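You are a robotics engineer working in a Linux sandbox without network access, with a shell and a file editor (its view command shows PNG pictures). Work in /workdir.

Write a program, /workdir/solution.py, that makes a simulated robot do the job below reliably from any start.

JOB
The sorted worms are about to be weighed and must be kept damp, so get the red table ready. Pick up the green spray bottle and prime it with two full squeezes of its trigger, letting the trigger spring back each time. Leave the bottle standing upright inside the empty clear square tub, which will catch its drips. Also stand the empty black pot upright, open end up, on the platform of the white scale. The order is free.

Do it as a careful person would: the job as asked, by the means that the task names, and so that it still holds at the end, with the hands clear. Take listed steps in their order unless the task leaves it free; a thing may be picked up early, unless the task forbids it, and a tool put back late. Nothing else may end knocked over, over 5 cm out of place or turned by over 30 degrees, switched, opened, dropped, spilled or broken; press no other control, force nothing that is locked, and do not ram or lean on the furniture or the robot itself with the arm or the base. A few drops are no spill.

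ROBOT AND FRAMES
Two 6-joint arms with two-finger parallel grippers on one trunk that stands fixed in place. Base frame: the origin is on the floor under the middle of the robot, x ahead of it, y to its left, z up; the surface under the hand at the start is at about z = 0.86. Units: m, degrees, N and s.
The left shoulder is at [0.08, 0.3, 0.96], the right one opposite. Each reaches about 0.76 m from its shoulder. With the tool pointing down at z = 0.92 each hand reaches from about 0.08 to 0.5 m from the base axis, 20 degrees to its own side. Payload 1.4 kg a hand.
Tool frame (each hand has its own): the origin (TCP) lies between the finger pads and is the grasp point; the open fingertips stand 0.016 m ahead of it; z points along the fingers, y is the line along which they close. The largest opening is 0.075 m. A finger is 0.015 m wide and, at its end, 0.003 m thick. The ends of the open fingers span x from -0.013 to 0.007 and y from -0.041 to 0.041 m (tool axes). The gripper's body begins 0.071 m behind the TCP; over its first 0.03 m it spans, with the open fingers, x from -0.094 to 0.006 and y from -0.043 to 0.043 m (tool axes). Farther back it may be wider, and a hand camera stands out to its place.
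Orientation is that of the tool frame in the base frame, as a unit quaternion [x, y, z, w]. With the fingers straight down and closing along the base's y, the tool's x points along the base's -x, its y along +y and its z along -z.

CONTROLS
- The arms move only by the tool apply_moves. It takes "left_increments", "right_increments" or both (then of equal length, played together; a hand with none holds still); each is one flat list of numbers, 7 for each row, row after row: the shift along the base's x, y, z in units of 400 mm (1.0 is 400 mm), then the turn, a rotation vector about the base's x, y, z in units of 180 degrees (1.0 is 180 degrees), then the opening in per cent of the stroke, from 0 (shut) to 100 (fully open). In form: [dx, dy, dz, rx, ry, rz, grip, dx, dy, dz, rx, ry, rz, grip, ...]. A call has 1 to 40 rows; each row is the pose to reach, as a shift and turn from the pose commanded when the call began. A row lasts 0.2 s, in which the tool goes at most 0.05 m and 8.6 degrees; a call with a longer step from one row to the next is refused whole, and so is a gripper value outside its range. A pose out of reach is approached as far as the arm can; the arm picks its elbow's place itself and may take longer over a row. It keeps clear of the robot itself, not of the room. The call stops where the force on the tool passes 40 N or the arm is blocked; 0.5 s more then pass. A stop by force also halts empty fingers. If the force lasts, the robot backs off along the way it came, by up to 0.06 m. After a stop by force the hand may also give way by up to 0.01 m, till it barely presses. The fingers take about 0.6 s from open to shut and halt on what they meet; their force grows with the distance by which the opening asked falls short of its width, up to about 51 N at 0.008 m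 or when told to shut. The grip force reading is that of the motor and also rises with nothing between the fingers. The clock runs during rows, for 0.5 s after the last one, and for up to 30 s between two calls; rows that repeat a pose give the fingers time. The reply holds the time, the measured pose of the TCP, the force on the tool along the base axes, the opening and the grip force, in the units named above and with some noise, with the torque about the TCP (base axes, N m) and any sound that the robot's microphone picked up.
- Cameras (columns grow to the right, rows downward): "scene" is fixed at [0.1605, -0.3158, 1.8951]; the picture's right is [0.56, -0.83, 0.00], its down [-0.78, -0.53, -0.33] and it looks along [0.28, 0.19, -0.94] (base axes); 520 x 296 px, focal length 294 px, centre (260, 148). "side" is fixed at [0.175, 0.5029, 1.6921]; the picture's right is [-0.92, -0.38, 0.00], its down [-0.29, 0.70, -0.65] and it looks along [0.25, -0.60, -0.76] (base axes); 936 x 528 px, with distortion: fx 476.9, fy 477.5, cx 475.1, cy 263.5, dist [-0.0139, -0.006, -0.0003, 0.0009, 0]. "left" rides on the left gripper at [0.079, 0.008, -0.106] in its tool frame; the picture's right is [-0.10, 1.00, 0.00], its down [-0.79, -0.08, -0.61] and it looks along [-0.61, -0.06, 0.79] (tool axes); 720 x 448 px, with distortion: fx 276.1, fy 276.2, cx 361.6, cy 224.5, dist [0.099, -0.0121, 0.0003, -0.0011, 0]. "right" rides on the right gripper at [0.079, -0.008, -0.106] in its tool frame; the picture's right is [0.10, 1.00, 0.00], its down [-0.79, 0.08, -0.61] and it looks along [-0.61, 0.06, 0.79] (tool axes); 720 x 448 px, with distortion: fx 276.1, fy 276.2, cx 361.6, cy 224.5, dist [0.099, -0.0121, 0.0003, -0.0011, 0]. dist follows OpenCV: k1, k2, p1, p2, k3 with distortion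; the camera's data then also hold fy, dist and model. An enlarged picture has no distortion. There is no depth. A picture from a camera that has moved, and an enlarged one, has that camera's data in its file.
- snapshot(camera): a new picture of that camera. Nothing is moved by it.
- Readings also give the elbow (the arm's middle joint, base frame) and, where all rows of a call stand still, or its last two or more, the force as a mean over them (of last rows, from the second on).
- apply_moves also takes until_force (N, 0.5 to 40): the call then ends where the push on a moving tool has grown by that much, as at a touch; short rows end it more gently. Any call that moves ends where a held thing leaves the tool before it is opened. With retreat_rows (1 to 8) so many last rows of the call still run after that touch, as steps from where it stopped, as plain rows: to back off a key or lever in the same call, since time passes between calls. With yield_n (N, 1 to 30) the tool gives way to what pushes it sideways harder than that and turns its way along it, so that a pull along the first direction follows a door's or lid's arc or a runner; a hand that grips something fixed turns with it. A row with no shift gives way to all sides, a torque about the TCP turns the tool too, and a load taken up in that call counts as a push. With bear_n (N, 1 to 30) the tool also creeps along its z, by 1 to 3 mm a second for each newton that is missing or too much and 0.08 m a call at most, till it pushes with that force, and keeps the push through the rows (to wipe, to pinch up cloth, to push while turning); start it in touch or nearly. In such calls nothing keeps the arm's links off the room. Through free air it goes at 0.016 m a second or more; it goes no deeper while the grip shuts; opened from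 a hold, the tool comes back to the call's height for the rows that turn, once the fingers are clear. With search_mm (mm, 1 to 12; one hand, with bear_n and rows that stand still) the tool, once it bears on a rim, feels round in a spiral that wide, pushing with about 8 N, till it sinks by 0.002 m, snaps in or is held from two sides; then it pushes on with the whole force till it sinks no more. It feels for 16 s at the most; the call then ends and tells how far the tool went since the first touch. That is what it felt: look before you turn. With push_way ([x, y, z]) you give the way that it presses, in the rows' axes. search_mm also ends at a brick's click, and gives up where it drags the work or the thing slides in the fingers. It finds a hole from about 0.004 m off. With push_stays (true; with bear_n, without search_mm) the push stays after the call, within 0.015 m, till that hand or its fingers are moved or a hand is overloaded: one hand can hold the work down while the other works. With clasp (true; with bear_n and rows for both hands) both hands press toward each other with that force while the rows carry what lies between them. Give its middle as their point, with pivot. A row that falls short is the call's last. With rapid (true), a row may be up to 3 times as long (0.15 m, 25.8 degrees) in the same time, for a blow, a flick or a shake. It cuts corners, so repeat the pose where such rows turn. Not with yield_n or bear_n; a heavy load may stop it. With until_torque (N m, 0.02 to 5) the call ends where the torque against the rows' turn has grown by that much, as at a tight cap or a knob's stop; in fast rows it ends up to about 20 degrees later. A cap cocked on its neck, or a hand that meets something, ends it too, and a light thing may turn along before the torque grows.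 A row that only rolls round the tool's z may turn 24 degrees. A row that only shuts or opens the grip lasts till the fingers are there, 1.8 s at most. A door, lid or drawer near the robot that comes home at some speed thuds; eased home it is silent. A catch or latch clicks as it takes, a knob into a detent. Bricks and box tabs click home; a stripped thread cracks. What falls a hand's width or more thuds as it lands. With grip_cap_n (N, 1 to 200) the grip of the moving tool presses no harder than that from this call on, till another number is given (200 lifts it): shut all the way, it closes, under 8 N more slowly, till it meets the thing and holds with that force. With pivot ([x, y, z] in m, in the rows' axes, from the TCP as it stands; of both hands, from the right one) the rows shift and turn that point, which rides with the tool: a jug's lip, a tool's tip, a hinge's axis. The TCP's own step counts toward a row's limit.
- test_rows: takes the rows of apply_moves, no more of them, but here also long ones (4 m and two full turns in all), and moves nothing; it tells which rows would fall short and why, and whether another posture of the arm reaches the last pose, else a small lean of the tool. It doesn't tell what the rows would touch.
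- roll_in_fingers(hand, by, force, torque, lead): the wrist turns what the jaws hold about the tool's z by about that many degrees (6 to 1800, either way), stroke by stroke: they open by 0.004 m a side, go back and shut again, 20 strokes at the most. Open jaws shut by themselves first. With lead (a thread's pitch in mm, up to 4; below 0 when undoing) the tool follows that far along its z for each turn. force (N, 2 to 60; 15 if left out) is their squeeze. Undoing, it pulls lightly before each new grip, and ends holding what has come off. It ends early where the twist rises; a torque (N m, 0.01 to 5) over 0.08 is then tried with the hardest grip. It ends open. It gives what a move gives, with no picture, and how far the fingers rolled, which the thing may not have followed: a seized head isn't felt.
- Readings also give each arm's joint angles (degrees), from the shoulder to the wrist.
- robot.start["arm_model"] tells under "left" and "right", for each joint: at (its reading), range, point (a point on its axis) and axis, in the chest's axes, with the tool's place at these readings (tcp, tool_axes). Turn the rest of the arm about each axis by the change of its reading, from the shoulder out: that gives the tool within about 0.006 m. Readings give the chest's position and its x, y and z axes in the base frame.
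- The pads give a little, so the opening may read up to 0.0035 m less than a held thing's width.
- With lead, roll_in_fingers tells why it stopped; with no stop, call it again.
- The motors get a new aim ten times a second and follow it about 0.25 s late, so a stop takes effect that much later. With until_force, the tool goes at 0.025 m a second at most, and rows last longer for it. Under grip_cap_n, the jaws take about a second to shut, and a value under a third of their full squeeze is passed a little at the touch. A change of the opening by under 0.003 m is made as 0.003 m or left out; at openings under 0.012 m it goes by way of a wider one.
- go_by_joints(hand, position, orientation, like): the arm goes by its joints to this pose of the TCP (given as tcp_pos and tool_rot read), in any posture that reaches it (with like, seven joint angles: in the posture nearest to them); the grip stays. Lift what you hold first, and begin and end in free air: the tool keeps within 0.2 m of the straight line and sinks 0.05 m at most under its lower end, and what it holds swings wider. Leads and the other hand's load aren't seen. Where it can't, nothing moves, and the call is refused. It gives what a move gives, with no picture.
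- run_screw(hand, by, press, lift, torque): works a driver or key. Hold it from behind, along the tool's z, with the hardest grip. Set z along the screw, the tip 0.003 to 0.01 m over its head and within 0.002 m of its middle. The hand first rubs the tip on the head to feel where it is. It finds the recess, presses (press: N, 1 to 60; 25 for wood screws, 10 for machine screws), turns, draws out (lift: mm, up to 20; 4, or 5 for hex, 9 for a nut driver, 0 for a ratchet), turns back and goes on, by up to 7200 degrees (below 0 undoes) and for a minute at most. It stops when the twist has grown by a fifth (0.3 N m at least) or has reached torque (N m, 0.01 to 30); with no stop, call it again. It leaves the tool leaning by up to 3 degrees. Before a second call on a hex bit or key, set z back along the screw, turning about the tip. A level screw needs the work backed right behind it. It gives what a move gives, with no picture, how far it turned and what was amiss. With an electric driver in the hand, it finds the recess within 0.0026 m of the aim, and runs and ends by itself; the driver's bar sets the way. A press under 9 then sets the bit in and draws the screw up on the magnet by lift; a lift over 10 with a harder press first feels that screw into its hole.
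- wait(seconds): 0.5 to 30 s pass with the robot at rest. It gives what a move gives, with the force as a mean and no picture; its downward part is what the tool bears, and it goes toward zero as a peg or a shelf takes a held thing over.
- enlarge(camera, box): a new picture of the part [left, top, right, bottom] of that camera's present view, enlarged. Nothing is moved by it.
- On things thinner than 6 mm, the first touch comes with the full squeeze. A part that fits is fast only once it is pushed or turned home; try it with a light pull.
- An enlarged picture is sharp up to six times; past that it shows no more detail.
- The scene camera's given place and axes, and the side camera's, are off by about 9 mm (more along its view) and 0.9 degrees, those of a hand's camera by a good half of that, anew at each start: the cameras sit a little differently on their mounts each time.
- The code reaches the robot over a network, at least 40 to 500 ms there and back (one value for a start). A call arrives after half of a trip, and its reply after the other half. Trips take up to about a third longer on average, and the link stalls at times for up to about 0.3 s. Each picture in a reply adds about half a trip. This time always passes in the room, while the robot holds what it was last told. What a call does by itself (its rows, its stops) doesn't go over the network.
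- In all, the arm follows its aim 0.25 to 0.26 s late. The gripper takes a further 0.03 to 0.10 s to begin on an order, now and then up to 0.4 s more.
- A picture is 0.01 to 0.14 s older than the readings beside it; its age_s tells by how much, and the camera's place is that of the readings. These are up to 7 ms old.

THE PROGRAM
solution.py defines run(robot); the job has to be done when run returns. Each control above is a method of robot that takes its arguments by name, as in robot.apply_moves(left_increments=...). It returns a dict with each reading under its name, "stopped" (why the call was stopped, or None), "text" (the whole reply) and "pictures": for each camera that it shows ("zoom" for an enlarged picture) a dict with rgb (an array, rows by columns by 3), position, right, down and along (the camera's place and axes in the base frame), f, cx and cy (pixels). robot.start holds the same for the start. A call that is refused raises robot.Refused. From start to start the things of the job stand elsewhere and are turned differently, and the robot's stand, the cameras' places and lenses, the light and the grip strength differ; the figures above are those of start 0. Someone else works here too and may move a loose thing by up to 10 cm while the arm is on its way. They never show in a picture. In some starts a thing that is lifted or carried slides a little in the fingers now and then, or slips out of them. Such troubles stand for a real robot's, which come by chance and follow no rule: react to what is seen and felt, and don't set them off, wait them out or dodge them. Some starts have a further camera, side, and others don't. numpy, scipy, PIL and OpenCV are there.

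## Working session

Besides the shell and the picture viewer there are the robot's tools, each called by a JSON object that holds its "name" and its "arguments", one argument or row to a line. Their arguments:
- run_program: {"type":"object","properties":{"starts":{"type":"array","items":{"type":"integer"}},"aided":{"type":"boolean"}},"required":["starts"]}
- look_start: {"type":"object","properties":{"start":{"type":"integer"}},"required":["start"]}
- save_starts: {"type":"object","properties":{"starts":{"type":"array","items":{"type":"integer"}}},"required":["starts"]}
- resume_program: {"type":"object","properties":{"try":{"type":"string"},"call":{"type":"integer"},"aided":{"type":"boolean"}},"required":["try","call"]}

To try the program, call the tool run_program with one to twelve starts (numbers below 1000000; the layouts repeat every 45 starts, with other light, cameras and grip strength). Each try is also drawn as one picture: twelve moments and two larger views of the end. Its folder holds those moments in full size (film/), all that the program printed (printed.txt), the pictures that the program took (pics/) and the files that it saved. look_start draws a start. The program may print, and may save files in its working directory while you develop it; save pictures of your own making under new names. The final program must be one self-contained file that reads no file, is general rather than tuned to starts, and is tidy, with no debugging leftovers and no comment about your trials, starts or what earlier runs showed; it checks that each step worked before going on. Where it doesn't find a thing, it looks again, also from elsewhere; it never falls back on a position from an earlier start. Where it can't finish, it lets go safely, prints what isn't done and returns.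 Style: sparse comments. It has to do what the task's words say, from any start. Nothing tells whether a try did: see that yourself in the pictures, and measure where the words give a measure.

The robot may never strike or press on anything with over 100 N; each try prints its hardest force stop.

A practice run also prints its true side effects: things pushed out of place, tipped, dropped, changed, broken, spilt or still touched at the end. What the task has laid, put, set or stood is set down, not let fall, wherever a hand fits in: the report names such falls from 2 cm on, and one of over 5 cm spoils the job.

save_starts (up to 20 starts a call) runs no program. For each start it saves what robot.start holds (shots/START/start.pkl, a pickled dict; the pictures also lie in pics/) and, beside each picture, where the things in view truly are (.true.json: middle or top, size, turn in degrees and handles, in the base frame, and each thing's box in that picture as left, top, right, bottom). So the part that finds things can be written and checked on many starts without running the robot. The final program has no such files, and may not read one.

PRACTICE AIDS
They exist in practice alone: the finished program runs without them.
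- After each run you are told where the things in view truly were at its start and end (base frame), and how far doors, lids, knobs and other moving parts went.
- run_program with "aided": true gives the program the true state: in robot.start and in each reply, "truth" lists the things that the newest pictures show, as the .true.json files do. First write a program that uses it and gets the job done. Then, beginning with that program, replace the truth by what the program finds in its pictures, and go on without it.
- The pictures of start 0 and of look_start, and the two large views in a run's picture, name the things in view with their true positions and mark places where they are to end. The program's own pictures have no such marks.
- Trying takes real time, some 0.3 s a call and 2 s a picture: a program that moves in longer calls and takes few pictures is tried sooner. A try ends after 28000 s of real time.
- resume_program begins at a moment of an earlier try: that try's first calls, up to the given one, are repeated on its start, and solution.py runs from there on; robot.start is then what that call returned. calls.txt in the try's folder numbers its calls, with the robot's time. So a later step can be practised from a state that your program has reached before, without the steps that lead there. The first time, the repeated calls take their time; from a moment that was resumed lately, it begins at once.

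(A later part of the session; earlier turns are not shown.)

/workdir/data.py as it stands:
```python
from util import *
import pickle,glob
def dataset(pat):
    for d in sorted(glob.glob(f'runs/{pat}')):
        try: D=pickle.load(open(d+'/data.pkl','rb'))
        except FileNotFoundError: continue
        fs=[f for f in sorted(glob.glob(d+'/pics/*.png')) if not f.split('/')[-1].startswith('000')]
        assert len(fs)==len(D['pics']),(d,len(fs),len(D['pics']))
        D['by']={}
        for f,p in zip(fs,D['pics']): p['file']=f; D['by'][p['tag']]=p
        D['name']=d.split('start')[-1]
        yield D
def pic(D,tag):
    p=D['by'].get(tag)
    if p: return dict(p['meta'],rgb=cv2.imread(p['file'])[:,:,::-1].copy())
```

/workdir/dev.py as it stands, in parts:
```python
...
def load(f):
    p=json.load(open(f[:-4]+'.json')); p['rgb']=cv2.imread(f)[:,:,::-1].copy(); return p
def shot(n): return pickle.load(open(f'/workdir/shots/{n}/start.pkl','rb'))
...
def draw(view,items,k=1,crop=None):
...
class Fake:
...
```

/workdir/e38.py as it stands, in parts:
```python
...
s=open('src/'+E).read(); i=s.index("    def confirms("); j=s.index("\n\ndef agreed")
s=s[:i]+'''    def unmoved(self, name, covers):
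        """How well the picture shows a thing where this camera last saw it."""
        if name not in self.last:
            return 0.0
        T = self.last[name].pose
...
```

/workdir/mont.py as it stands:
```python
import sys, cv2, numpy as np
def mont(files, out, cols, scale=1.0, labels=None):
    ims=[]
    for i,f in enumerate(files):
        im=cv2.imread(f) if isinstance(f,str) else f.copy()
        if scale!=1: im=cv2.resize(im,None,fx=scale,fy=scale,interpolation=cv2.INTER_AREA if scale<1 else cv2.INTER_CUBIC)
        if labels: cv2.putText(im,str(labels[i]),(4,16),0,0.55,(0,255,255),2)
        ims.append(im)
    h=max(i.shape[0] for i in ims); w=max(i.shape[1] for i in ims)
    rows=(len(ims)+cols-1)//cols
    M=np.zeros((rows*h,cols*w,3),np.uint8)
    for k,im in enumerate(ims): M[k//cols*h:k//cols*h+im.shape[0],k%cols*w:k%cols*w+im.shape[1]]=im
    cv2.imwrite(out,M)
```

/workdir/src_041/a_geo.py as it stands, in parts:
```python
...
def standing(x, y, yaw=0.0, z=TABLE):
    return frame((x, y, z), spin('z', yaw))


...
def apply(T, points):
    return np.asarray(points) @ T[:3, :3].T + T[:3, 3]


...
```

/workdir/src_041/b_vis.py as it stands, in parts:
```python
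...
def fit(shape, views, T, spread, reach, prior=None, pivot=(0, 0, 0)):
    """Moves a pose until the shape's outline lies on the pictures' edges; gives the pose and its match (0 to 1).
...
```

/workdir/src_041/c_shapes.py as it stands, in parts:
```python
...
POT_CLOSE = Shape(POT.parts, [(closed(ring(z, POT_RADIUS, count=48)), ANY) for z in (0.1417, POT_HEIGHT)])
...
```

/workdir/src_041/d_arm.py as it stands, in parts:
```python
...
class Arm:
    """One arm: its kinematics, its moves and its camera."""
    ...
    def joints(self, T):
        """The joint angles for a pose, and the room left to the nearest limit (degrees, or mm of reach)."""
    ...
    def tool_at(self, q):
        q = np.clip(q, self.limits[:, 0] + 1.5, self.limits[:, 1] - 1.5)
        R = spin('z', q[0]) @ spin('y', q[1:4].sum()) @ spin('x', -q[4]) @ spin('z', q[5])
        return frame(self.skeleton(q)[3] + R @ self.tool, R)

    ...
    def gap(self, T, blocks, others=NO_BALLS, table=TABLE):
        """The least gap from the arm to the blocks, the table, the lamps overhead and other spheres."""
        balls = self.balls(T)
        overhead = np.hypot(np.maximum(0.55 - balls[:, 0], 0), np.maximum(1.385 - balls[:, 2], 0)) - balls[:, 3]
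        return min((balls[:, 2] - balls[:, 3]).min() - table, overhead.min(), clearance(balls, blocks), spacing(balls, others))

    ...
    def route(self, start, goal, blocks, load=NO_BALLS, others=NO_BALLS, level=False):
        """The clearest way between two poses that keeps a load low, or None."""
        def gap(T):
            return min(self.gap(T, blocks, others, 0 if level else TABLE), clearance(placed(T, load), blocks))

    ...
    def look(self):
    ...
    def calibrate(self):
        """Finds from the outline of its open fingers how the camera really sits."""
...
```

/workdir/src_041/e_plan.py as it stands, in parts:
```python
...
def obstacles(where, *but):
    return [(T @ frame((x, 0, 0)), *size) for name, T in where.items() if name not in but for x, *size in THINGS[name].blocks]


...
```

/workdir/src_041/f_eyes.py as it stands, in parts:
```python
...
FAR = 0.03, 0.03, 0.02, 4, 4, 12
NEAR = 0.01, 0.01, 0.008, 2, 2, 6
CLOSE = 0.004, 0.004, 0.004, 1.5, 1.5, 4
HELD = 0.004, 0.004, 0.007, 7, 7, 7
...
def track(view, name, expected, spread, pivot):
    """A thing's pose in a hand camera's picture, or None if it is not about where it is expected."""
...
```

```bash
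cd /workdir && sed -n 200,260p runs/042_start134/calls.txt | tr '\n' ';'; echo; ls runs/042_start134/pics | sed -n 1,140p | tr '\n' ' '; cat mp.py
```

```text
200 374.9 s snapshot;201 377.9 s apply_moves;202 378.4 s snapshot;203 379.5 s snapshot;204 380.1 s enlarge;205 381.2 s snapshot;206 382.1 s enlarge;207 389.5 s apply_moves;208 390.0 s snapshot;209 391.0 s snapshot;210 391.8 s enlarge;211 392.9 s snapshot;212 393.5 s enlarge;213 397.7 s apply_moves;214 399.1 s apply_moves;215 400.9 s apply_moves;216 403.6 s apply_moves;217 405.3 s apply_moves;218 407.0 s apply_moves;219 408.8 s apply_moves;220 410.6 s apply_moves;221 412.3 s apply_moves;222 414.0 s apply_moves;223 416.1 s apply_moves;224 418.4 s apply_moves;225 425.5 s apply_moves;226 426.0 s snapshot;227 426.9 s enlarge;228 427.8 s enlarge;229 428.8 s enlarge;230 429.8 s enlarge;231 430.4 s snapshot;232 431.7 s enlarge;233 432.8 s enlarge;234 435.2 s enlarge;235 436.3 s enlarge;236 437.3 s enlarge;237 438.3 s enlarge;238 439.5 s enlarge;239 440.6 s enlarge;240 447.7 s apply_moves;241 448.2 s snapshot;242 449.4 s snapshot;243 450.1 s enlarge;244 450.9 s snapshot;245 451.6 s enlarge;246 459.0 s apply_moves;247 459.4 s snapshot;248 460.4 s enlarge;249 461.3 s enlarge;250 462.2 s enlarge;251 463.2 s enlarge;252 463.8 s snapshot;253 465.2 s enlarge;254 466.2 s enlarge;255 467.1 s enlarge;256 469.4 s enlarge;257 470.4 s enlarge;258 471.6 s enlarge;259 472.7 s enlarge;260 473.4 s snapshot;
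000_left.json 000_left.png 000_right.json 000_right.png 000_scene.json 000_scene.png 000_side.json 000_side.png 004_left.json 004_left.png 009_right.json 009_right.png 010_scene.json 010_scene.png 011_zoom.json 011_zoom.png 012_zoom.json 012_zoom.png 013_zoom.json 013_zoom.png 014_zoom.json 014_zoom.png 016_side.json 016_side.png 017_zoom.json 017_zoom.png 018_zoom.json 018_zoom.png 019_zoom.json 019_zoom.png 021_zoom.json 021_zoom.png 024_left.json 024_left.png 025_scene.json 025_scene.png 026_zoom.json 026_zoom.png 027_side.json 027_side.png 028_zoom.json 028_zoom.png 031_left.json 031_left.png 038_left.json 038_left.png 043_left.json 043_left.png 045_left.json 045_left.png 046_scene.json 046_scene.png 047_zoom.json 047_zoom.png 048_side.json 048_side.png 049_zoom.json 049_zoom.png 052_left.json 052_left.png 063_scene.json 063_scene.png 064_zoom.json 064_zoom.png 065_zoom.json 065_zoom.png 066_zoom.json 066_zoom.png 067_zoom.json 067_zoom.png 068_side.json 068_side.png 069_zoom.json 069_zoom.png 070_zoom.json 070_zoom.png 071_zoom.json 071_zoom.png 073_zoom.json 073_zoom.png 076_right.json 076_right.png 077_scene.json 077_scene.png 078_zoom.json 078_zoom.png 079_side.json 079_side.png 080_zoom.json 080_zoom.png 082_right.json 082_right.png 091_right.json 091_right.png 100_right.json 100_right.png 106_right.json 106_right.png 108_right.json 108_right.png 109_scene.json 109_scene.png 110_zoom.json 110_zoom.png 111_side.json 111_side.png 112_zoom.json 112_zoom.png 115_right.json 115_right.png 117_right.json 117_right.png 122_left.json 122_left.png 125_left.json 125_left.png 127_left.json 127_left.png 135_left.json 135_left.png 143_right.json 143_right.png 144_scene.json 144_scene.png 145_zoom.json 145_zoom.png 146_side.json 146_side.png 147_zoom.json 147_zoom.png 155_scene.json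 155_scene.png 156_zoom.json 156_zoom.png 157_zoom.json 157_zoom.png 158_zoom.json 158_zoom.png 159_zoom.json 159_zoom.png import sys,glob,cv2,numpy as np
run=sys.argv[1]; ids=[int(i) for i in sys.argv[2].split(',')]; cols=int(sys.argv[3]) if len(sys.argv)>3 else 3
ims=[]
for i in ids:
    f=glob.glob(f'runs/{run}/pics/{i:03d}_*.png')[0]; im=cv2.imread(f)
    if 'left' in f or 'right' in f: im=im[::-1,::-1]
    im=cv2.resize((255*(im/255)**.7).astype(np.uint8),(500,312),interpolation=cv2.INTER_AREA); cv2.putText(im,f.split('/')[-1],(4,18),0,.6,(0,255,255),2); ims.append(im)
while len(ims)%cols: ims.append(ims[0]*0)
cv2.imwrite('view/m.jpg',np.vstack([np.hstack(ims[i:i+cols]) for i in range(0,len(ims),cols)]))
```

```bash
cd /workdir && python3 - <<'E'
import pickle,numpy as np
np.set_printoptions(precision=1,suppress=True,linewidth=220)
M=pickle.load(open('runs/043_start128/moves.pkl','rb'))
for m in M:
    if m['t']<135 and m['hand']=='right': print(f"{m['t']:.0f}",m['n'],'aim',m['aim'],'read',m['read'],'pos',m['pose'][:3,3]*1000,'goal',m['goal'][:3,3]*1000,'F',m['force'])
E
sed -n 75,175p runs/043_start128/log.txt | grep -v 'stops so far\|#' | cut -c1-200
```

```text
16 8 aim [-33.7 -14.   70.7  97.7  -4.3 -34.3] read [-33.8 -13.8  71.5  97.4  -4.1 -34.6] pos [ 237.2 -463.1 1119.9] goal [ 236.6 -462.6 1124.4] F [-0.2 -1.  -2.9]
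19 14 aim [-80.  -26.3  92.6  53.8  -0.    0. ] read [-79.9 -25.9  92.1  54.2   0.3  -0.4] pos [ 116.7 -615.6 1139.3] goal [ 115.5 -615.1 1139.9] F [ 1.8 -0.1 -0.5]
42 28 aim [ 40.2  41.5  29.1  83.1 -49.   56.8] read [ 40.4  40.4  30.4  82.4 -49.5  56.8] pos [ 509.1  -52.  1045.7] goal [ 511.   -51.8 1041.7] F [-8.8 -8.7 -5.6]
55 32 aim [ 37.6  47.9  62.8 -22.5 -83.3  -1.7] read [ 37.8  61.7   4.7  58.2 -84.3  27.5] pos [ 596.9  -90.3 1090.8] goal [ 592.9  -97.9 1006.7] F [-7.3 15.7  2.6]
57 2 aim [ 37.6  46.8  64.1 -20.9 -82.9   1.2] read [ 37.8  64.    0.   61.5 -84.3  28.3] pos [ 596.9  -90.4 1090.8] goal [ 591.3  -99.1 1006.6] F [-6.2 16.4  2.1]
59 2 aim [ 37.6  46.6  63.6 -17.9 -83.    3.5] read [ 37.8  61.4   5.4  57.8 -84.3  27.5] pos [ 596.9  -90.4 1090.7] goal [ 591.2  -98.7 1006.7] F [-7.4 15.9  1.8]
60 2 aim [ 37.6  46.3  63.4 -15.9 -82.9   5.2] read [ 37.8  61.5   5.3  57.8 -84.3  27.5] pos [ 597.   -90.4 1090.7] goal [ 591.5  -98.9 1007. ] F [-6.6 16.6  2.1]
63 9 aim [ 29.1  50.2  56.8 -15.3 -74.4   3.1] read [ 37.8  59.8   8.8  55.3 -84.2  26.8] pos [ 597.   -90.4 1090.5] goal [ 647.7 -155.8 1007. ] F [-6.7 15.8  2. ]
65 2 aim [ 29.1  50.1  57.  -15.2 -74.3   3.3] read [ 37.8  59.6   9.2  55.  -84.2  26.7] pos [ 597.   -90.5 1090.4] goal [ 647.5 -155.5 1006.9] F [-6.9 16.1  2.2]
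66 2 aim [ 29.1  50.2  56.9 -15.1 -74.4   3.3] read [ 37.8  64.    0.   61.4 -84.3  28.2] pos [ 597.   -90.5 1090.4] goal [ 647.3 -155.3 1006.8] F [-6.4 16.7  2.2]
68 2 aim [ 29.1  50.1  56.9 -14.9 -74.4   3.5] read [ 37.8  64.    0.   61.4 -84.3  28.2] pos [ 597.   -90.5 1090.3] goal [ 647.3 -155.3 1006.8] F [-6.6 16.4  2.1]
70 3 aim [ 29.1  50.1  56.9 -14.9 -74.4   3.5] read [ 37.8  61.6   5.1  57.9 -84.3  27.5] pos [ 596.9  -90.5 1090.3] goal [ 647.3 -155.3 1006.8] F [-7.  15.5  1.6]
72 9 aim [ 37.6  46.2  63.3 -14.9 -82.8   6.1] read [ 37.8  64.    0.   61.4 -84.3  28.2] pos [ 596.9  -90.6 1090.2] goal [ 591.   -98.5 1006.8] F [-6.5 16.9  1.1]
81 35 aim [-80.  -26.3  92.6  53.8  -0.    0. ] read [-79.3  18.5  11.3  90.9  -1.    0.6] pos [ 134.  -706.5 1269.1] goal [ 115.5 -615.1 1139.9] F [ 0.3 -0.8  1.3]
87 14 aim [-80.  -26.3  92.6  53.8  -0.    0. ] read [-80.  -26.1  92.1  54.7  -0.    0. ] pos [ 115.3 -613.9 1138.7] goal [ 115.5 -615.1 1139.9] F [ 0.1  2.4 -1.2]
102 25 aim [ 39.   32.5  44.   76.  -48.5  55.2] read [ 39.1  31.5  45.2  75.2 -49.   55.2] pos [ 497.   -76.  1045.3] goal [ 498.2  -74.7 1042.3] F [-7.9 -8.  -5.7]
115 32 aim [ 37.8  49.2  63.4 -31.8 -83.7  -8.7] read [ 37.9  63.7   0.   56.3 -84.7  22.2] pos [ 597.9  -88.6 1100.2] goal [ 591.7  -97.4 1006.6] F [-8.2 14.4  0.2]
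118 6 aim [ 37.5  46.4  63.9 -17.7 -83.    3.8] read [ 38.   65.9   0.   63.1 -85.2  31.8] pos [ 597.8  -88.1 1071.5] goal [ 591.   -99.8 1006.1] F [-9.7 14.2 -0.3]
120 2 aim [ 37.6  46.3  63.1 -15.5 -83.1   5.1] read [ 37.9  65.9   0.   63.  -85.2  31.8] pos [ 597.8  -88.2 1071.4] goal [ 591.1  -99.  1007.5] F [-8.6 13.7 -0.2]
121 2 aim [ 37.5  46.   63.8 -16.2 -82.7   4.7] read [ 37.9  65.9   0.   63.  -85.2  31.8] pos [ 597.8  -88.2 1071.4] goal [ 590.9  -99.6 1007.5] F [-8.6 14.  -0.6]
124 9 aim [ 29.   50.   57.2 -15.5 -74.2   2.8] read [ 37.9  66.    0.   62.9 -85.2  31.6] pos [ 597.9  -88.3 1071.3] goal [ 647.3 -156.4 1007.5] F [-9.3 14.4 -0.1]
126 2 aim [ 29.   50.   57.1 -15.2 -74.3   3. ] read [ 37.9  65.5   1.   62.4 -85.2  31.6] pos [ 597.9  -88.3 1071.2] goal [ 647.3 -156.2 1007.6] F [-9.6 14.5  0.2]
127 2 aim [ 29.1  49.9  57.4 -15.7 -74.2   2.6] read [ 37.9  65.9   0.   63.7 -85.2  32.5] pos [ 597.9  -88.4 1071.2] goal [ 646.7 -155.7 1007.4] F [-8.8 13.3 -0.4]
129 2 aim [ 29.   49.8  57.3 -15.1 -74.1   3.1] read [ 37.9  65.9   0.   63.7 -85.2  32.5] pos [ 597.9  -88.4 1071.1] goal [ 647.1 -156.1 1007.5] F [-9.7 12.8 -0.4]
131 3 aim [ 29.   49.8  57.3 -15.1 -74.1   3.1] read [ 37.9  61.7   9.   57.2 -85.2  30.6] pos [ 597.9  -88.5 1071.1] goal [ 647.1 -156.1 1007.5] F [-9.3 14.  -0.4]
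133 9 aim [ 37.5  45.8  64.  -15.5 -82.5   5.4] read [ 37.9  66.    0.   63.8 -85.3  32.5] pos [ 598.   -88.5 1071. ] goal [ 590.5  -99.5 1007.5] F [-9.  14.1  1. ]
129s grasp error [ 49.2 -67.8 -63.5] [ 3.9 -7.7  2.9]
Setback: the right hand does not get to its place on the bottle
131s let go [-49.2  67.6  63.6]
  STOPPED stopped in row 32 (right hand): the arm was blocked; the commanded pose is now the measured one
  TEXT stopped in row 32 (right hand): the arm was blocked; the commanded pose is now the measured one
142s resume left [-0.6 -0.3 -0.7]
142s resume right [-0.8  1.6  1.2]
Setback: stopped in row 32 (right hand): the arm was blocked; the commanded pose is now the measured one
  OUT OF REACH ['right hand out of reach, approached as far as the arm can: row 1 (row 1: joint 3, 4 at its end (1 is at the shoulder); short by 0.005 m and 0.0 degrees)']
145s parked right [  32.3 -115.2   95.3]
145s resume right [  28.8 -107.1  105.8]
145s observe {bottle:(0.648,-0.162,0.859 y-153 t0) pot:(0.385,0.217,0.859 y5 t0) scale:(0.669,0.074,0.860 y103 t0) tub:(0.416,-0.248,0.858 y72 t0)} {bottle:2 pot:2 scale:2 tub:2}
162s align scene bottle 0.5431 [-10.8 -39.    0. ]
162s align side bottle 0.5901 [-13.5 -19.2   0. ]
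162s observe {bottle:(0.651,-0.162,0.860 y-154 t0) pot:(0.387,0.216,0.859 y5 t0) scale:(0.671,0.073,0.860 y103 t0) tub:(0.418,-0.249,0.858 y72 t0)} {}
162s take bottle right z0.143 a110 p-0
183s grasp error [ 50.5 -63.1 -71.4] [ 2.2 -7.8  2.2]
185s grasp error [ 50.5 -63.1 -71.3] [ 2.1 -7.9  2.1]
186s grasp error [ 50.6 -63.2 -71.2] [ 2.1 -8.   2.2]
188s grasp error [ 50.8 -63.4 -71. ] [ 1.9 -8.1  2.4]
Setback: the right hand does not get to its place on the bottle
190s let go [-50.5  63.2  71.1]
  STOPPED stopped in row 32 (right hand): the arm was blocked; the commanded pose is now the measured one
  TEXT stopped in row 32 (right hand): the arm was blocked; the commanded pose is now the measured one
200s resume left [-0.3 -0.2 -0.2]
200s resume right [-0.9  2.1  2.7]
Setback: stopped in row 32 (right hand): the arm was blocked; the commanded pose is now the measured one
  STOPPED stopped in row 13 (right hand): the arm was blocked; the commanded pose is now the measured one
  TEXT stopped in row 13 (right hand): the arm was blocked; the commanded pose is now the measured one
207s resume left [-0.4 -0.2 -0.2]
207s resume right [-0.5  1.   1.2]
Setback: stopped in row 13 (right hand): the arm was blocked; the commanded pose is now the measured one
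  STOPPED stopped in row 15 (right hand): the arm was blocked; the commanded pose is now the measured one
  TEXT stopped in row 15 (right hand): the arm was blocked; the commanded pose is now the measured one
213s resume left [-0.4 -0.2 -0.1]
213s resume right [-0.4  1.3  2.5]
Setback: stopped in row 15 (right hand): the arm was blocked; the commanded pose is now the measured one
  STOPPED stopped in row 14 (right hand): the arm was blocked; the commanded pose is now the measured one
  TEXT stopped in row 14 (right hand): the arm was blocked; the commanded pose is now the measured one
219s resume left [-0.4 -0.2 -0.1]
219s resume right [0.1 2.1 4.2]
Setback: stopped in row 14 (right hand): the arm was blocked; the commanded pose is now the measured one
  OUT OF REACH ['right hand out of reach, approached as far as the arm can: row 1 (row 1: joint 3, 4 at its end (1 is at the shoulder); short by 0.011 m and 0.0 degrees)']
222s parked right [ 20.2 -93.2 130.3]
222s resume right [0.6 0.5 1.2]
222s observe {bottle:(0.650,-0.163,0.859 y-153 t0) pot:(0.387,0.216,0.859 y-2 t0) scale:(0.671,0.073,0.860 y103 t0) tub:(0.418,-0.249,0.858 y72 t0)} {bottle:2 pot:2 scale:2 tub:2}
241s align scene bottle 0.5435 [-12. -38.   0.]
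241s align side bottle 0.5955 [-14.9 -18.4   0. ]
241s observe {bottle:(0.649,-0.161,0.860 y-156 t0) pot:(0.386,0.217,0.859 y-2 t0) scale:(0.670,0.074,0.860 y103 t0) tub:(0.417,-0.248,0.858 y72 t0)} {}
```

View /workdir/runs/043_start128/film.png

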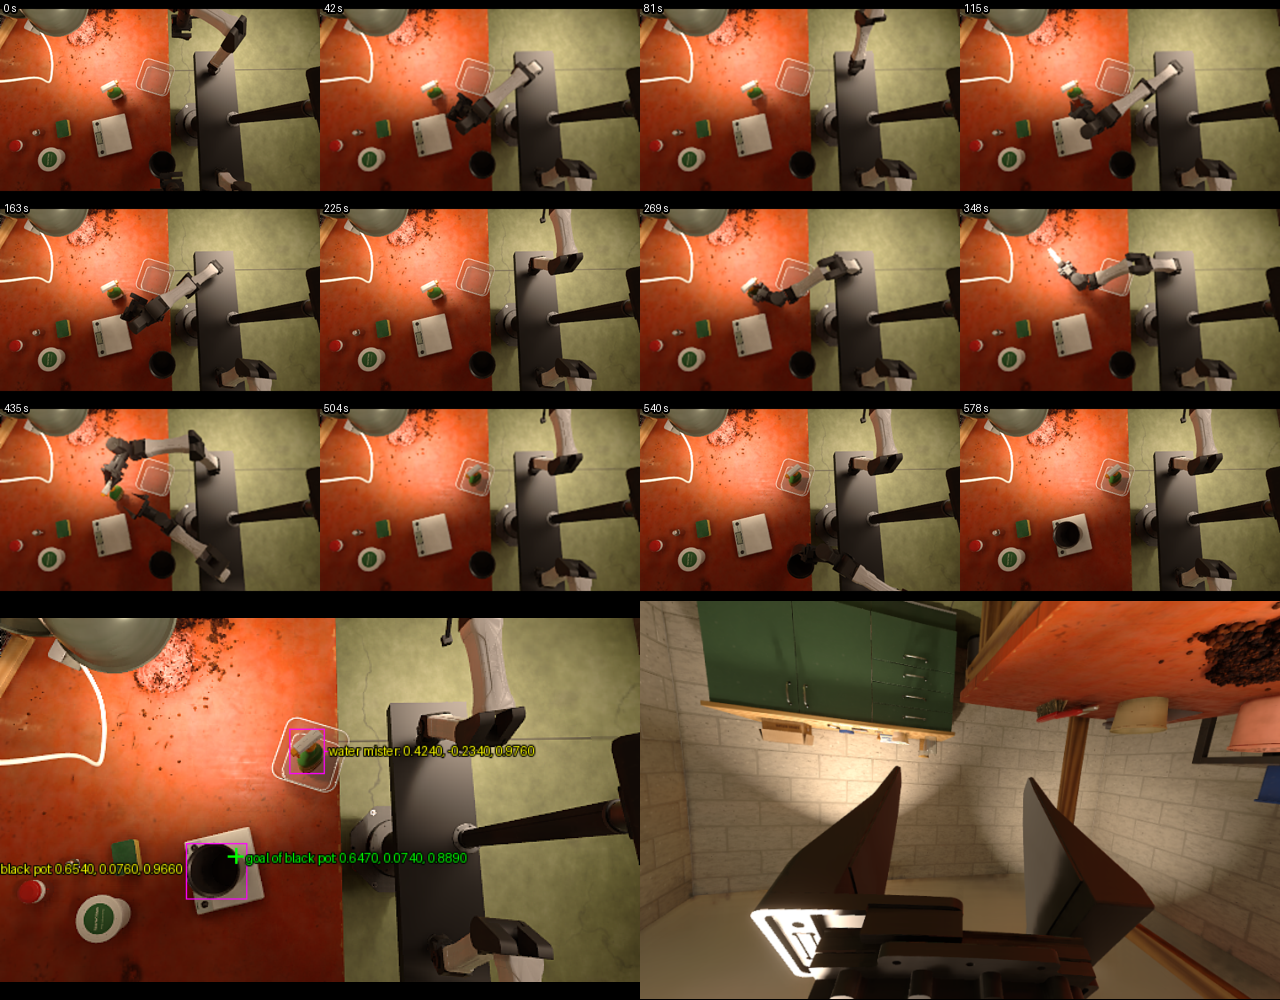

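```bash
cd /workdir && cat p3.py | head -80; cat dev.py | head -40; ls shots | head -50 | tr '\n' ' '
```

```text
# whole job on a kinematic stand-in: finds dead ends of the planning
import dev,io,contextlib
from dev import *
from p2 import case
G=dev.__dict__
class World: pass
w=World()
def lev(name,T):
    if name=='pot' and apart(T,w.W['scale'])<.1: return TABLE+PLATFORM[2]
    if name=='bottle' and apart(T,w.W['tub'])<.08: return TABLE+TUB_FLOOR
    return TABLE
def observe(self,*names,anchor=None,lookouts=None):
    for n in names: self.where[n]=shifted(w.W[n],np.r_[w.rng.normal(0,.004,2),0]); 
    if 'bottle' in names: self.where['bottle']=turned(self.where['bottle'],w.rng.normal(0,2))
    return set()
def track(arm,name,expected,spread,pivot):
    T=w.W[name]; p=apply(T,pivot)
    return shifted(about(p,from_rotvec(w.err[arm.hand][3:]))@T,w.err[arm.hand][:3]+w.rng.normal(0,.0005,3))
def send(self,rows):
    job=w.job; old=self.pose; self.aim=rows[-1]; self.pose=self.within_reach(self.goal); w.rows+=len(rows)
    if self.grip==0:
        if job.load and job.load.arm is self:
            self.opening=np.mean(job.load.grasp.width)
            if w.held is None: w.held=inv(self.pose)@w.W[job.load.name]; w.name=job.load.name; w.arm=self; w.log.append(f"[{self.hand[0]} {w.name[0]} z{job.load.grasp.pose[2,3]:.2f} a{wrap(heading_of(job.load.grasp.pose)):.0f}")
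            w.W[w.name]=self.pose@w.held
        else: self.opening=.048
    else:
        self.opening=self.grip*STROKE/100
        if w.held is not None and w.arm is self:
            T=w.W[w.name]; w.W[w.name]=standing(*T[:2,3],bearing(T[:,0]),lev(w.name,T)); w.held=None; w.log[-1]+=f">{T[0,3]:.2f},{T[1,3]:.2f}]"
    return dict(text='click')
def lower(self,T): self.play([T],.005,0.0)
_route=Arm.route
def travel(self,goal,blocks,others=NO_BALLS,weight=None,level=False):
    start=self.goal if level or weight in(None,self.weight) else shifted(self.goal,.012*UP)
    path=self.route(start,goal,blocks,self.load,others,level)
    if path is None: raise Setback(f'no way {self.hand} {sys._getframe(1).f_code.co_name}<{sys._getframe(2).f_code.co_name}')
    g=min(min(self.gap(T,blocks,others,0 if level else TABLE),clearance(placed(T,self.load),blocks) if len(self.load) else 1) for T in path)
    if g<.008: w.log.append(f'!{g*1000:.0f}mm:{sys._getframe(1).f_code.co_name}')
    if len(self.load) and not level and w.job.load.name=='bottle' and w.job.load.grasp.pose[2,3]<.18: w.log.append('NECKLIFT')
    self.trim=np.zeros(6); self.play([start]+path+[goal],.02,weight)
class Look:
    def __init__(s,*a): pass
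    def candidates(s,*a): return []
    def confirms(s,*a): return True
    def find(s,*a): return None
_init=Job.__init__
def init(self,robot): _init(self,robot); w.job=self; self.where=dict(w.W)
Job.__init__=init; Job.observe=observe; G['track']=track; G['Lookout']=Look; Arm.send=send; Arm.lower=lower; Arm.travel=travel; Arm.look=lambda s:s
Arm.calibrate=lambda s:setattr(s,'calibrated',True)
def say(*a): w.log.append(' '.join(map(str,a)))
G['print']=say
if __name__=='__main__':
  for seed in eval(sys.argv[1]):
    n,w.W=case(seed); w.rng=np.random.default_rng(seed); w.held=None; w.log=[]; w.rows=0
    w.err={h:np.r_[w.rng.normal(0,.003,2),w.rng.normal(.008,.009),np.radians(w.rng.normal(0,2,3))] for h in('left','right')}
    t0=time.time(); run(Fake(n))
    s=' '.join(w.log).replace('Setback:','SB').replace('The job is done.','OK')
    sys.stdout.write(f'{seed} {n} {time.time()-t0:.0f}s {s[:330]} {"" if s.endswith("OK") else "FAIL"}\n'); sys.stdout.flush()
import glob,json,pickle,sys,os,time
for _f in sorted(glob.glob('/workdir/src/[a-y]_*.py')): exec(compile(open(_f).read(),_f,'exec'))
from mont import mont
from data import dataset,pic
np.set_printoptions(precision=4,suppress=True,linewidth=200)
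def load(f):
    p=json.load(open(f[:-4]+'.json')); p['rgb']=cv2.imread(f)[:,:,::-1].copy(); return p
def shot(n): return pickle.load(open(f'/workdir/shots/{n}/start.pkl','rb'))
SHOTS=sorted(int(d) for d in os.listdir('/workdir/shots') if os.path.exists(f'/workdir/shots/{d}/start.pkl'))
def hand_pose(o,h): return frame(o[h+'_tcp_pos'],Rotation.from_quat(o[h+'_tool_rot']).as_matrix())
def draw(view,items,k=1,crop=None):
    im=np.clip(view.rgb[:,:,::-1],0,255).astype(np.uint8).copy()
    if k!=1: im=cv2.resize(im,None,fx=k,fy=k,interpolation=cv2.INTER_CUBIC)
    for j,(shape,T) in enumerate(items):
        X,n,c=shape.outline(view,T,4/k)
        for u in view.project(apply(T,X)):
            if abs(u).max()<5000: cv2.circle(im,tuple(np.round((u+.5)*k-.5).astype(int).tolist()),1 if k>1.5 else 0,[(255,255,0),(255,0,255),(255,0,0),(0,255,255)][j%4],-1)
    if crop:
        shape,T=items[0]; u=view.project(apply(T,shape.middle))*k; h=crop*shape.radius/view.pixel(apply(T,shape.middle))*k
        im=cv2.warpAffine(im,np.array([[150/h,0,150-u[0]*150/h],[0,150/h,150-u[1]*150/h]]),(300,300),flags=cv2.INTER_AREA)
    return im
def truth_poses(T):
    if isinstance(T,list): T={t['name']:t for t in T}
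    o={}
    if 'water mister' in T:
        b=T['water mister']; c=np.array(b['centre'])+0.01*spin('z',b['yaw'])[:,0]; o['bottle']=standing(c[0],c[1],b['yaw']+180)
    if 'black pot' in T: o['pot']=standing(*T['black pot']['centre'][:2])
    if 'scale platform' in T: o['scale']=standing(*T['scale platform']['top'][:2],T['scale']['yaw'] if 'scale' in T else T['scale platform']['yaw'])@frame((0,-.023,0))
    if 'clear weighing tub' in T: o['tub']=standing(*T['clear weighing tub']['centre'][:2],T['clear weighing tub']['yaw'])
    return o
SH=dict(bottle=BOTTLE,pot=POT,scale=SCALE,tub=TUB); LONG=dict(bottle='water mister',pot='black pot',scale='scale platform',tub='clear weighing tub')
def all_sets(): return list(dataset('009*'))+list(dataset('010*'))
def LOG(*a): pass
def DBG(*a): pass
class Fake:
    def __init__(s,n): s.start=shot(n)
def layout(n):
    tr=[]
    for c in('scene','side','left','right'): tr+=json.load(open(f'/workdir/shots/{n}/pics/000_{c}.true.json'))['things']
    return truth_poses(tr)
0 1 10 11 12 13 14 15 16 17 18 2 20 21 22 23 24 25 26 27 28 29 3 30 31 32 33 34 36 37 38 4 40 41 42 43 44 45 46 47 48 49 50 51 52 53 54 55 56 6 
```

```bash
cd /workdir && cat > r1.py <<'E'
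from dev import *
np.set_printoptions(precision=1,suppress=True,linewidth=220)
M=[m for m in pickle.load(open('runs/043_start128/moves.pkl','rb')) if m['hand']=='right']
a=Arm(Fake(38),'right')
print(a.limits, shot(38)['arm_model']['right']['range'])
where=dict(bottle=standing(.650,-.161,-156),pot=standing(.387,.217),scale=standing(.671,.074,103),tub=standing(.418,-.248,72))
A,B=M[2]['goal'],M[3]['goal']
p=a.route(A,B,obstacles(where))
for T in [A]+p: print(T[:3,3]*1000,*a.joints(T),a.gap(T,obstacles(where))*1000)
print('joint path')
for q in np.linspace(a.joints(A)[0],a.joints(B)[0],12):
    T=a.tool_at(q); print(T[:3,3]*1000,*a.joints(T),a.gap(T,obstacles(where))*1000)
E
python3 r1.py; cat p2.py | head -40; cat par.sh
```

```text
[[-140.   140. ]
 [ -88.   118. ]
 [   0.   161.3]
 [ -74.3  101.7]
 [ -88.    88. ]
 [-118.   118. ]] [[-148.0, 173.0], [-88.0, 118.0], [0.0, 0.0], [2.0, 175.0], [-88.0, 88.0], [2.0, 178.0], [-118.0, 118.0]]
[ 511.   -51.8 1041.7] [ 40.2  41.4  29.3  83.  -49.   56.8] 16.720312450226427 94.67620622647233
[ 511.   -51.8 1064. ] [ 40.2  46.8  14.   92.9 -49.   56.8] 3.8411011518937332 91.21806781487119
[ 501.3  -60.  1083.4] [ 40.2  46.1  10.2  97.4 -49.   56.8] 2.02882583391506 91.69416170756473
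[ 489.4  -70.  1101.8] [ 40.2  43.5  10.1 100.1 -49.   56.8] 1.6531292287332207 93.41604191501962
[ 483.8  -74.7 1122.9] [ 40.2  40.8  10.  100.2 -49.   56.8] 1.499999999999858 95.03747661180184
[ 477.9  -79.7 1144.1] [ 40.2  38.3   9.8 100.2 -49.   56.8] 1.5 96.5575781935284
[ 471.3  -85.3 1165. ] [ 40.2  35.7   9.5 100.2 -49.   56.8] 1.5000000000000284 97.97404166083767
[ 464.1  -91.3 1185.7] [ 40.2  33.2   9.1 100.2 -49.   56.8] 1.5 99.2830357037111
[ 453.2 -100.6 1204. ] [ 40.2  29.6  10.6 100.2 -49.   56.8] 1.5000000000000142 100.98763095142127
[ 460.8 -107.8 1202. ] [ 40.3  31.2  10.1 100.2 -53.8  56.8] 1.500000000000128 100.25108323367071
[ 467.6 -115.8 1199.4] [ 40.2  32.7  10.  100.2 -58.6  56.4] 1.500000000000142 99.50709095931343
[ 472.8 -125.2 1196. ] [ 40.1  34.   10.7 100.2 -63.3  55.3] 1.4999999999999005 98.89196554608581
[ 482.  -131.2 1194.9] [ 39.9  36.5   9.2  99.6 -68.   53.3] 1.646352114289873 97.54070340631938
[ 499.1 -130.7 1198.4] [ 39.5  38.2   9.6  92.9 -72.6  49.5] 1.8121170219018712 96.58860285839732
[ 519.2 -128.  1202.8] [ 39.   40.   10.5  82.5 -77.   42.4] 2.180672119796445 87.39971722058796
[ 547.  -119.5 1209.4] [ 38.4  43.9   9.5  64.8 -80.8  28. ] 1.7700859201670305 73.9067187316873
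[ 582.8 -105.7 1217.5] [ 37.6  50.    9.4  28.8 -83.3  -1.7] 1.7339415133974523 61.581228418966056
[ 592.9  -97.9 1196.3] [ 37.6  51.2  12.4  24.6 -83.3  -1.7] 3.0259965453144355 68.60200259755281
[ 592.9  -97.9 1172.6] [ 37.6  45.9  28.1  14.2 -83.3  -1.7] 4.735552587950778 87.32871059307685
[ 592.9  -97.9 1148.9] [ 37.6  43.8  37.2   7.2 -83.3  -1.7] 4.735552587950778 72.87002358353841
[ 592.9  -97.9 1125.2] [ 37.6  43.   44.1   1.2 -83.3  -1.7] 4.735552587950778 55.44027842691822
[ 592.9  -97.9 1101.5] [ 37.6  42.9  49.5  -4.2 -83.3  -1.7] 4.735552587950778 42.92216754380732
[ 592.9  -97.9 1077.8] [ 37.6  43.5  53.9  -9.2 -83.3  -1.7] 4.735552587950778 38.96366596638252
[ 592.9  -97.9 1054.1] [ 37.6  44.6  57.6 -13.9 -83.3  -1.7] 4.735552587950778 38.96366596638252
[ 592.9  -97.9 1030.4] [ 37.6  46.   60.5 -18.3 -83.3  -1.7] 4.735552587950778 38.96366596638252
[ 592.9  -97.9 1006.7] [ 37.6  47.9  62.8 -22.5 -83.3  -1.7] 4.735552587950778 38.96366596638252
joint path
[ 511.   -51.8 1041.7] [ 40.2  41.4  29.3  83.  -49.   56.8] 16.720312450226427 94.67620622647233
[ 533.1  -47.3 1037.8] [ 40.   42.   32.3  73.4 -52.1  51.4] 20.364110741884822 94.31534156860377
[ 552.7  -44.7 1035. ] [ 39.7  42.6  35.4  63.8 -55.2  46.1] 24.358903583585555 93.95034306268579
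[ 569.4  -44.1 1032.9] [ 39.5  43.2  38.4  54.2 -58.4  40.8] 28.701856363214763 86.05590956519522
[ 583.1  -45.4 1031.3] [ 39.3  43.8  41.5  44.6 -61.5  35.5] 26.52670378647521 78.55969039522826
[ 593.6  -48.6 1029.8] [ 39.   44.4  44.5  35.  -64.6  30.2] 23.41368218668603 71.12302348770439
[ 601.   -53.5 1028.2] [ 38.8  45.   47.6  25.4 -67.7  24.9] 20.300660586896797 64.35514115460425
[ 605.2  -60.  1026. ] [ 38.6  45.6  50.6  15.8 -70.8  19.6] 17.187638987107604 57.85839557368665
[ 606.4  -67.9 1023. ] [ 38.3  46.1  53.7   6.3 -73.9  14.3] 14.074617387318384 51.58636912955508
[ 604.6  -77.  1018.9] [ 38.1  46.7  56.7  -3.3 -77.    8.9] 10.961595787529191 45.937973009484004
[ 600.   -87.1 1013.5] [ 37.9  47.3  59.7 -12.9 -80.2   3.6] 7.8485741877398425 41.864975872910286
[ 592.9  -97.9 1006.7] [ 37.6  47.9  62.8 -22.5 -83.3  -1.7] 4.735552587950721 38.96366596638258
from dev import *
def desc(arm,g,T):
    P=T@g.pose; return f"{arm.hand[0]} z{g.pose[2,3]:.2f} a{wrap(heading_of(g.pose)):.0f} h{wrap(heading_of(P)-bearing(P[:3,3]-arm.base)):.0f}"
LAY=[n for n in SHOTS if n<45 and n not in(5,19,35,39) or n==50]
def case(seed):
    if seed<len(LAY): return LAY[seed],layout(LAY[seed])
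    rng=np.random.default_rng(seed); n=LAY[seed%len(LAY)]
    while True:
        W={k:shifted(T,np.r_[rng.normal(0,.012,2),0]) for k,T in layout(n).items()}
        if seed>=2*len(LAY): W['bottle']=turned(W['bottle'],rng.uniform(0,360))
        if clearance(np.array([[*W['bottle'][:3,3],.04]]),obstacles(W,'bottle'))>.02: return n,W
if __name__=='__main__':
  for seed in eval(sys.argv[1]):
    n,W=case(seed)
    t0=time.time(); r=Fake(n); L,R=Arm(r,'left'),Arm(r,'right'); d=W['bottle'][:3,3]-R.base
    s=f"d{norm(d[:2]):.2f} al{wrap(bearing(W['bottle'][:,0])-bearing(d)):4.0f}"; ok=False
    for k in range(7):
        w=ways_to_take([R],W,'bottle',HOLDS)
        if w and w[0][0]<2.5: ok=True; break
        tg=turning_targets(R,W); c,arm,g=best_transfer([L,R],W,'bottle',tg,True)
        if arm is None: s+=' NONE'; break
        s+=f' [{c:.1f} '+desc(arm,g,W['bottle']); P=W['bottle']@g.pose; B=obstacles(W,'bottle'); W['bottle']=best_place(arm,'bottle',g,inv(g.pose),W,tg,True)[1]; s+=f" >{W['bottle'][0,3]:.2f},{W['bottle'][1,3]:.2f},{bearing(W['bottle'][:,0]):.0f}]"; sl=arm.route(P,W['bottle']@g.pose,B,placed(inv(g.pose),THINGS['bottle'].balls),level=True); s+='' if sl else '^CARRY' if arm.route(P,shifted(W['bottle']@g.pose,.03*UP),B,placed(inv(g.pose),THINGS['bottle'].balls)) else '^NOROUTE'; arm.misses.append(P)
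    if ok:
        g=w[0][2]; load=placed(inv(g.pose),THINGS['bottle'].balls); c,T,p=priming_place(L,R,inv(g.pose),W)
        if T is None: s+=' NOPRIME'; ok=False
        else:
            sl=R.route(W['bottle']@g.pose,standing(*T[:2,3],bearing(T[:,0]))@g.pose,obstacles(W,'bottle'),load,level=True)
            s+=f' prime {c:.1f} {T[2,3]-TABLE:.2f} {"slid" if sl else "CARRY"}'
            c,T=best_place(R,'bottle',g,inv(g.pose),W,tub_targets(W),False); s+=f' tub {c:.1f}'
            if T is None: ok=False
            else: W['bottle']=T
    tg=platform_targets(W); c,arm,g=best_transfer([L,R],W,'pot',tg,False)
    s+=f' pot {c:.1f} {time.time()-t0:.0f}s'
    print(seed,n,'ok' if ok and arm else 'FAIL',k,s,flush=True)
#!/bin/bash
# par.sh script a b : runs range(a,b) on two cores
export OMP_NUM_THREADS=1 OPENBLAS_NUM_THREADS=1
python3 $1 "range($2,$3,2)" > /tmp/a.txt 2>&1 & python3 $1 "range($2+1,$3,2)" > /tmp/b.txt 2>&1; wait; cat /tmp/a.txt /tmp/b.txt | sort -n > /tmp/par.txt
```

```bash
cd /workdir && ls runs/042_start134/pics/*.png | sed 's/.*\///' | sed -n 70,140p | tr '\n' ' '
```

```text
159_zoom.png 160_side.png 161_zoom.png 162_zoom.png 163_zoom.png 164_zoom.png 167_right.png 168_scene.png 169_zoom.png 170_side.png 171_zoom.png 173_right.png 178_right.png 181_right.png 182_scene.png 183_zoom.png 184_side.png 185_zoom.png 187_right.png 188_scene.png 201_scene.png 202_zoom.png 203_zoom.png 204_zoom.png 205_zoom.png 206_side.png 207_zoom.png 208_zoom.png 209_zoom.png 210_zoom.png 211_zoom.png 212_zoom.png 213_zoom.png 216_left.png 217_scene.png 218_zoom.png 219_side.png 220_zoom.png 222_left.png 227_left.png 230_left.png 232_left.png 233_scene.png 234_zoom.png 235_side.png 236_zoom.png 238_left.png 239_scene.png 240_zoom.png 241_side.png 242_zoom.png 257_scene.png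 258_zoom.png 259_zoom.png 260_zoom.png 261_zoom.png 262_side.png 263_zoom.png 264_zoom.png 265_zoom.png 266_zoom.png 267_zoom.png 268_zoom.png 269_zoom.png 270_zoom.png 272_left.png 273_scene.png 274_zoom.png 275_side.png 276_zoom.png 278_scene.png 
```

```bash
cd /workdir && python3 mp.py 042_start134 227,230,232,233,234,235,236,238,239,240,241,242,257,260,262 3
```

```text
(no output)
```

View /workdir/view/m.jpg

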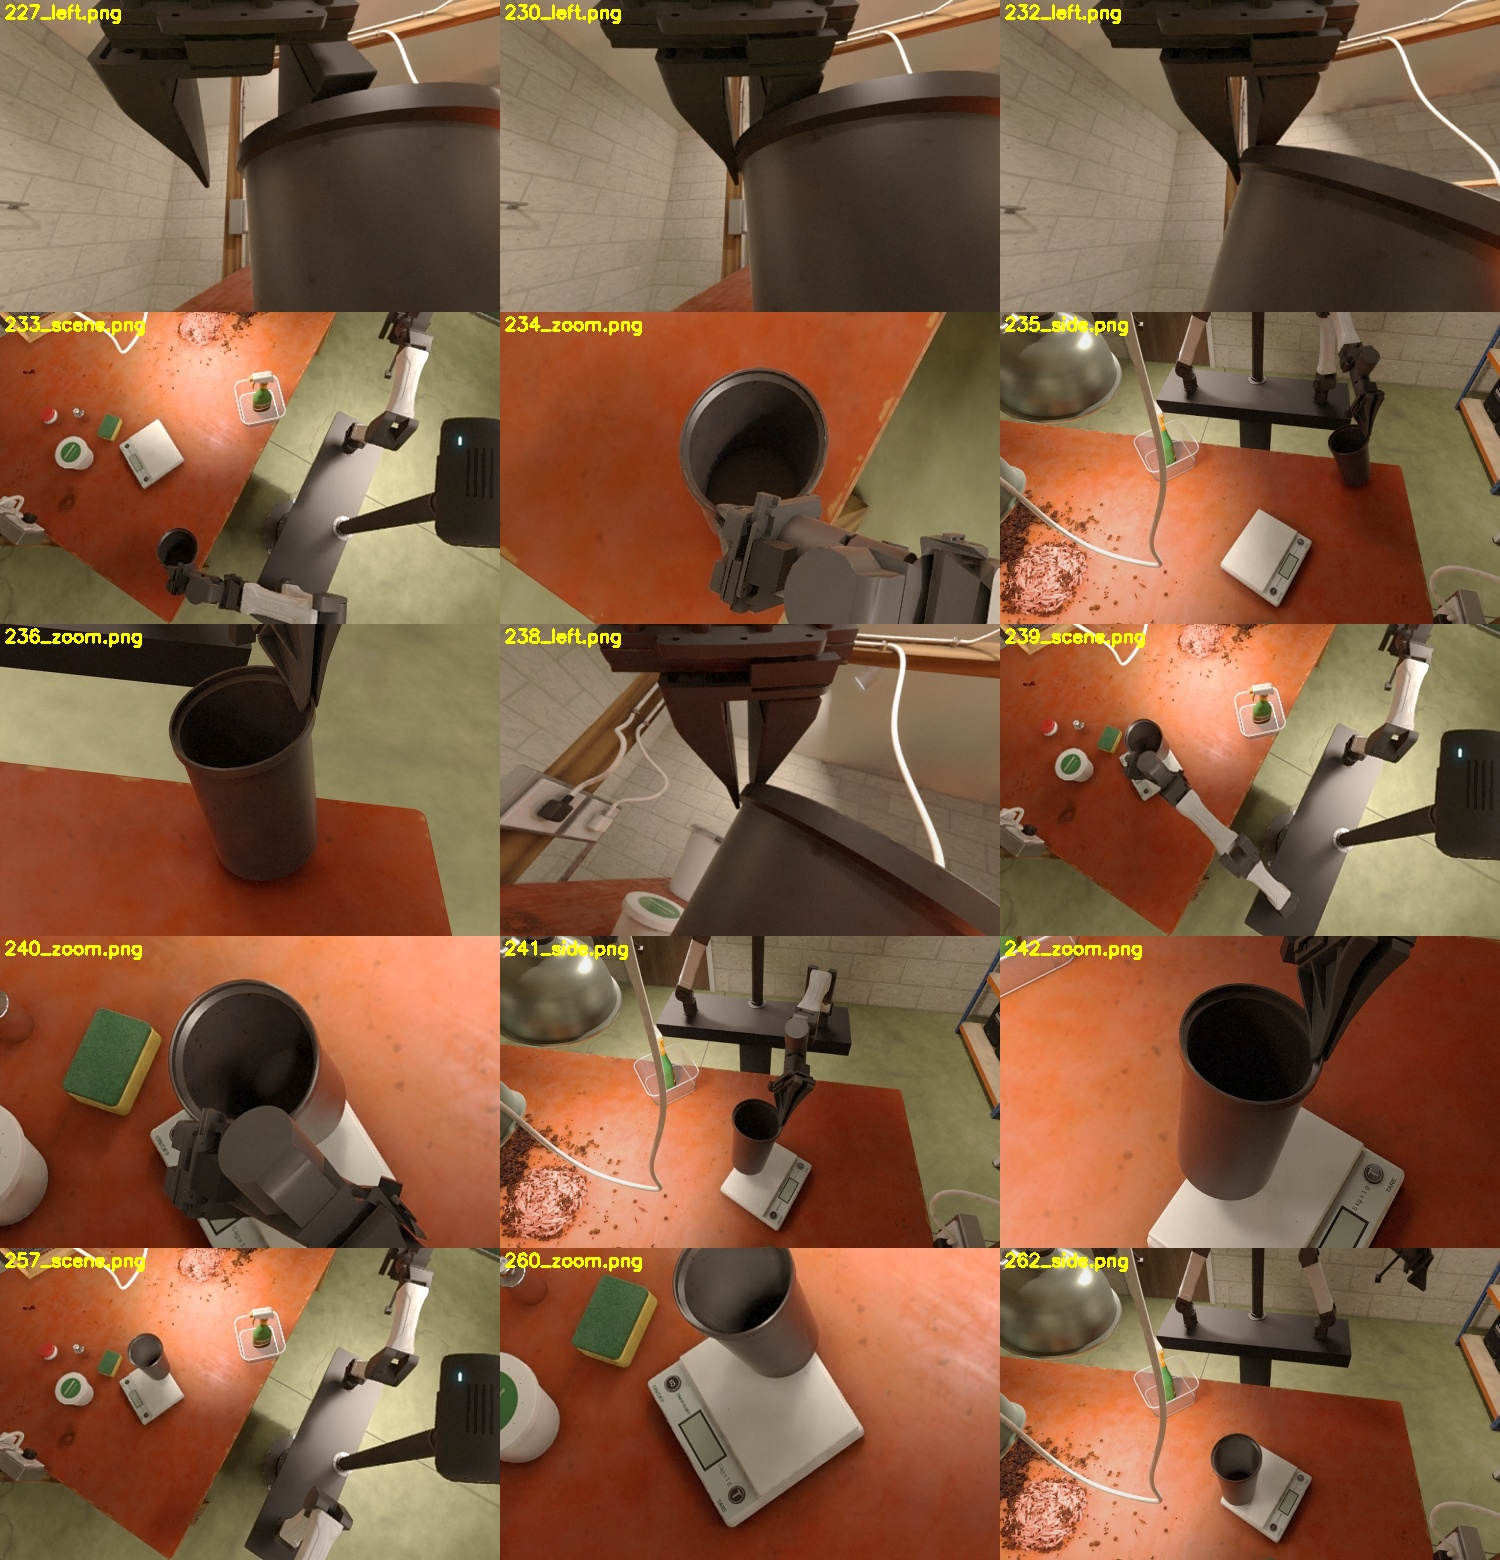

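{"name": "save_starts", "arguments": {
  "starts": [134]
}}

```text
shots/134: start.pkl, pics/000_scene.true.json, pics/000_right.true.json, pics/000_left.true.json, pics/000_side.true.json
```

```bash
cd /workdir && mv shots/134 /tmp/shot134 2>/dev/null; cat > r2.py <<'E'
from dev import *
import dev
np.set_printoptions(precision=1,suppress=True,linewidth=220)
def SHOW(*a): pass
dev.SHOW=SHOW
class R:
    start=pickle.load(open('/tmp/shot134/start.pkl','rb'))
    def snapshot(s,camera): return {'pictures':{camera:load(f'runs/042_start134/pics/{s.i:03d}_{camera}.png')}}
r=R(); a=Arm(r,'left'); r.i=4; a.calibrate()
def f(T): return f'({T[0,3]:.3f},{T[1,3]:.3f},{T[2,3]:.3f}) axis {T[:3,2]*57.3}'
T=standing(.451,.362); ims=[]
def tr(i,T,spread,pivot):
    r.i=i; v=a.look(); T=T() if callable(T) else T
    N=track(v,'pot',T,spread,pivot); print(i,'tcp',a.pose[:3,3]*1000,'exp',f(T),'got',f(N) if N is not None else None, fit(POT_CLOSE,[v],N,(1,1,1,99,99,99),.002)[1])
    ims.append(draw(v,[(POT_CLOSE,T),(POT_CLOSE,N)])[::-1,::-1]); return N
r.i=227; a.look(); piv=apply(inv(T),a.pose[:3,3])
T=tr(216,T,FAR,piv); T=tr(222,T,NEAR,piv); T=tr(227,T,CLOSE,piv)
seen=inv(a.pose)@T
for i in (230,232,238):
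    T=tr(i,lambda:a.pose@seen,HELD,inv(seen)[:3,3]); seen=inv(a.pose)@T; print('   tcp in pot',inv(seen)[:3,3]*1000)
ims=[cv2.resize((255*(im/255)**.6).astype(np.uint8),(600,373)) for im in ims]
cv2.imwrite('view/m.jpg',np.vstack([np.hstack(ims[i:i+2]) for i in (0,2,4)]))
E
python3 r2.py
```

```text
216 tcp [ 357.   298.2 1077.4] exp (0.451,0.362,0.860) axis [ 0.   0.  57.3] got (0.437,0.361,0.844) axis [ 4.4  1.  57.1] 0.6608542635144706
222 tcp [ 416.6  419.5 1038.5] exp (0.437,0.361,0.844) axis [ 4.4  1.  57.1] got (0.452,0.352,0.847) axis [ 4.1  2.6 57.1] 0.7883260379432228
227 tcp [444.4 416.9 992. ] exp (0.452,0.352,0.847) axis [ 4.1  2.6 57.1] got (0.448,0.351,0.847) axis [ 5.6  3.3 56.9] 0.5325372951044925
230 tcp [445.4 416.5 991.3] exp (0.449,0.351,0.847) axis [ 5.5  3.3 56.9] got (0.447,0.349,0.849) axis [ 4.9  4.2 56.9] 0.48038453587070323
   tcp in pot [-14.2  56.8 146.3]
232 tcp [ 444.8  416.3 1021.9] exp (0.447,0.349,0.880) axis [ 4.9  4.3 56.9] got (0.465,0.410,0.865) axis [  1.4 -18.2  54.3] 0.6168345577181221
   tcp in pot [-17.3  57.8 146.1]
238 tcp [ 745.9  164.1 1065.5] exp (0.773,0.100,0.924) axis [-3.6  2.6 57.1] got (0.775,0.130,0.910) axis [-0.8 -9.1 56.6] 0.6726489158381093
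   tcp in pot [-20.3  61.2 148.6]
```

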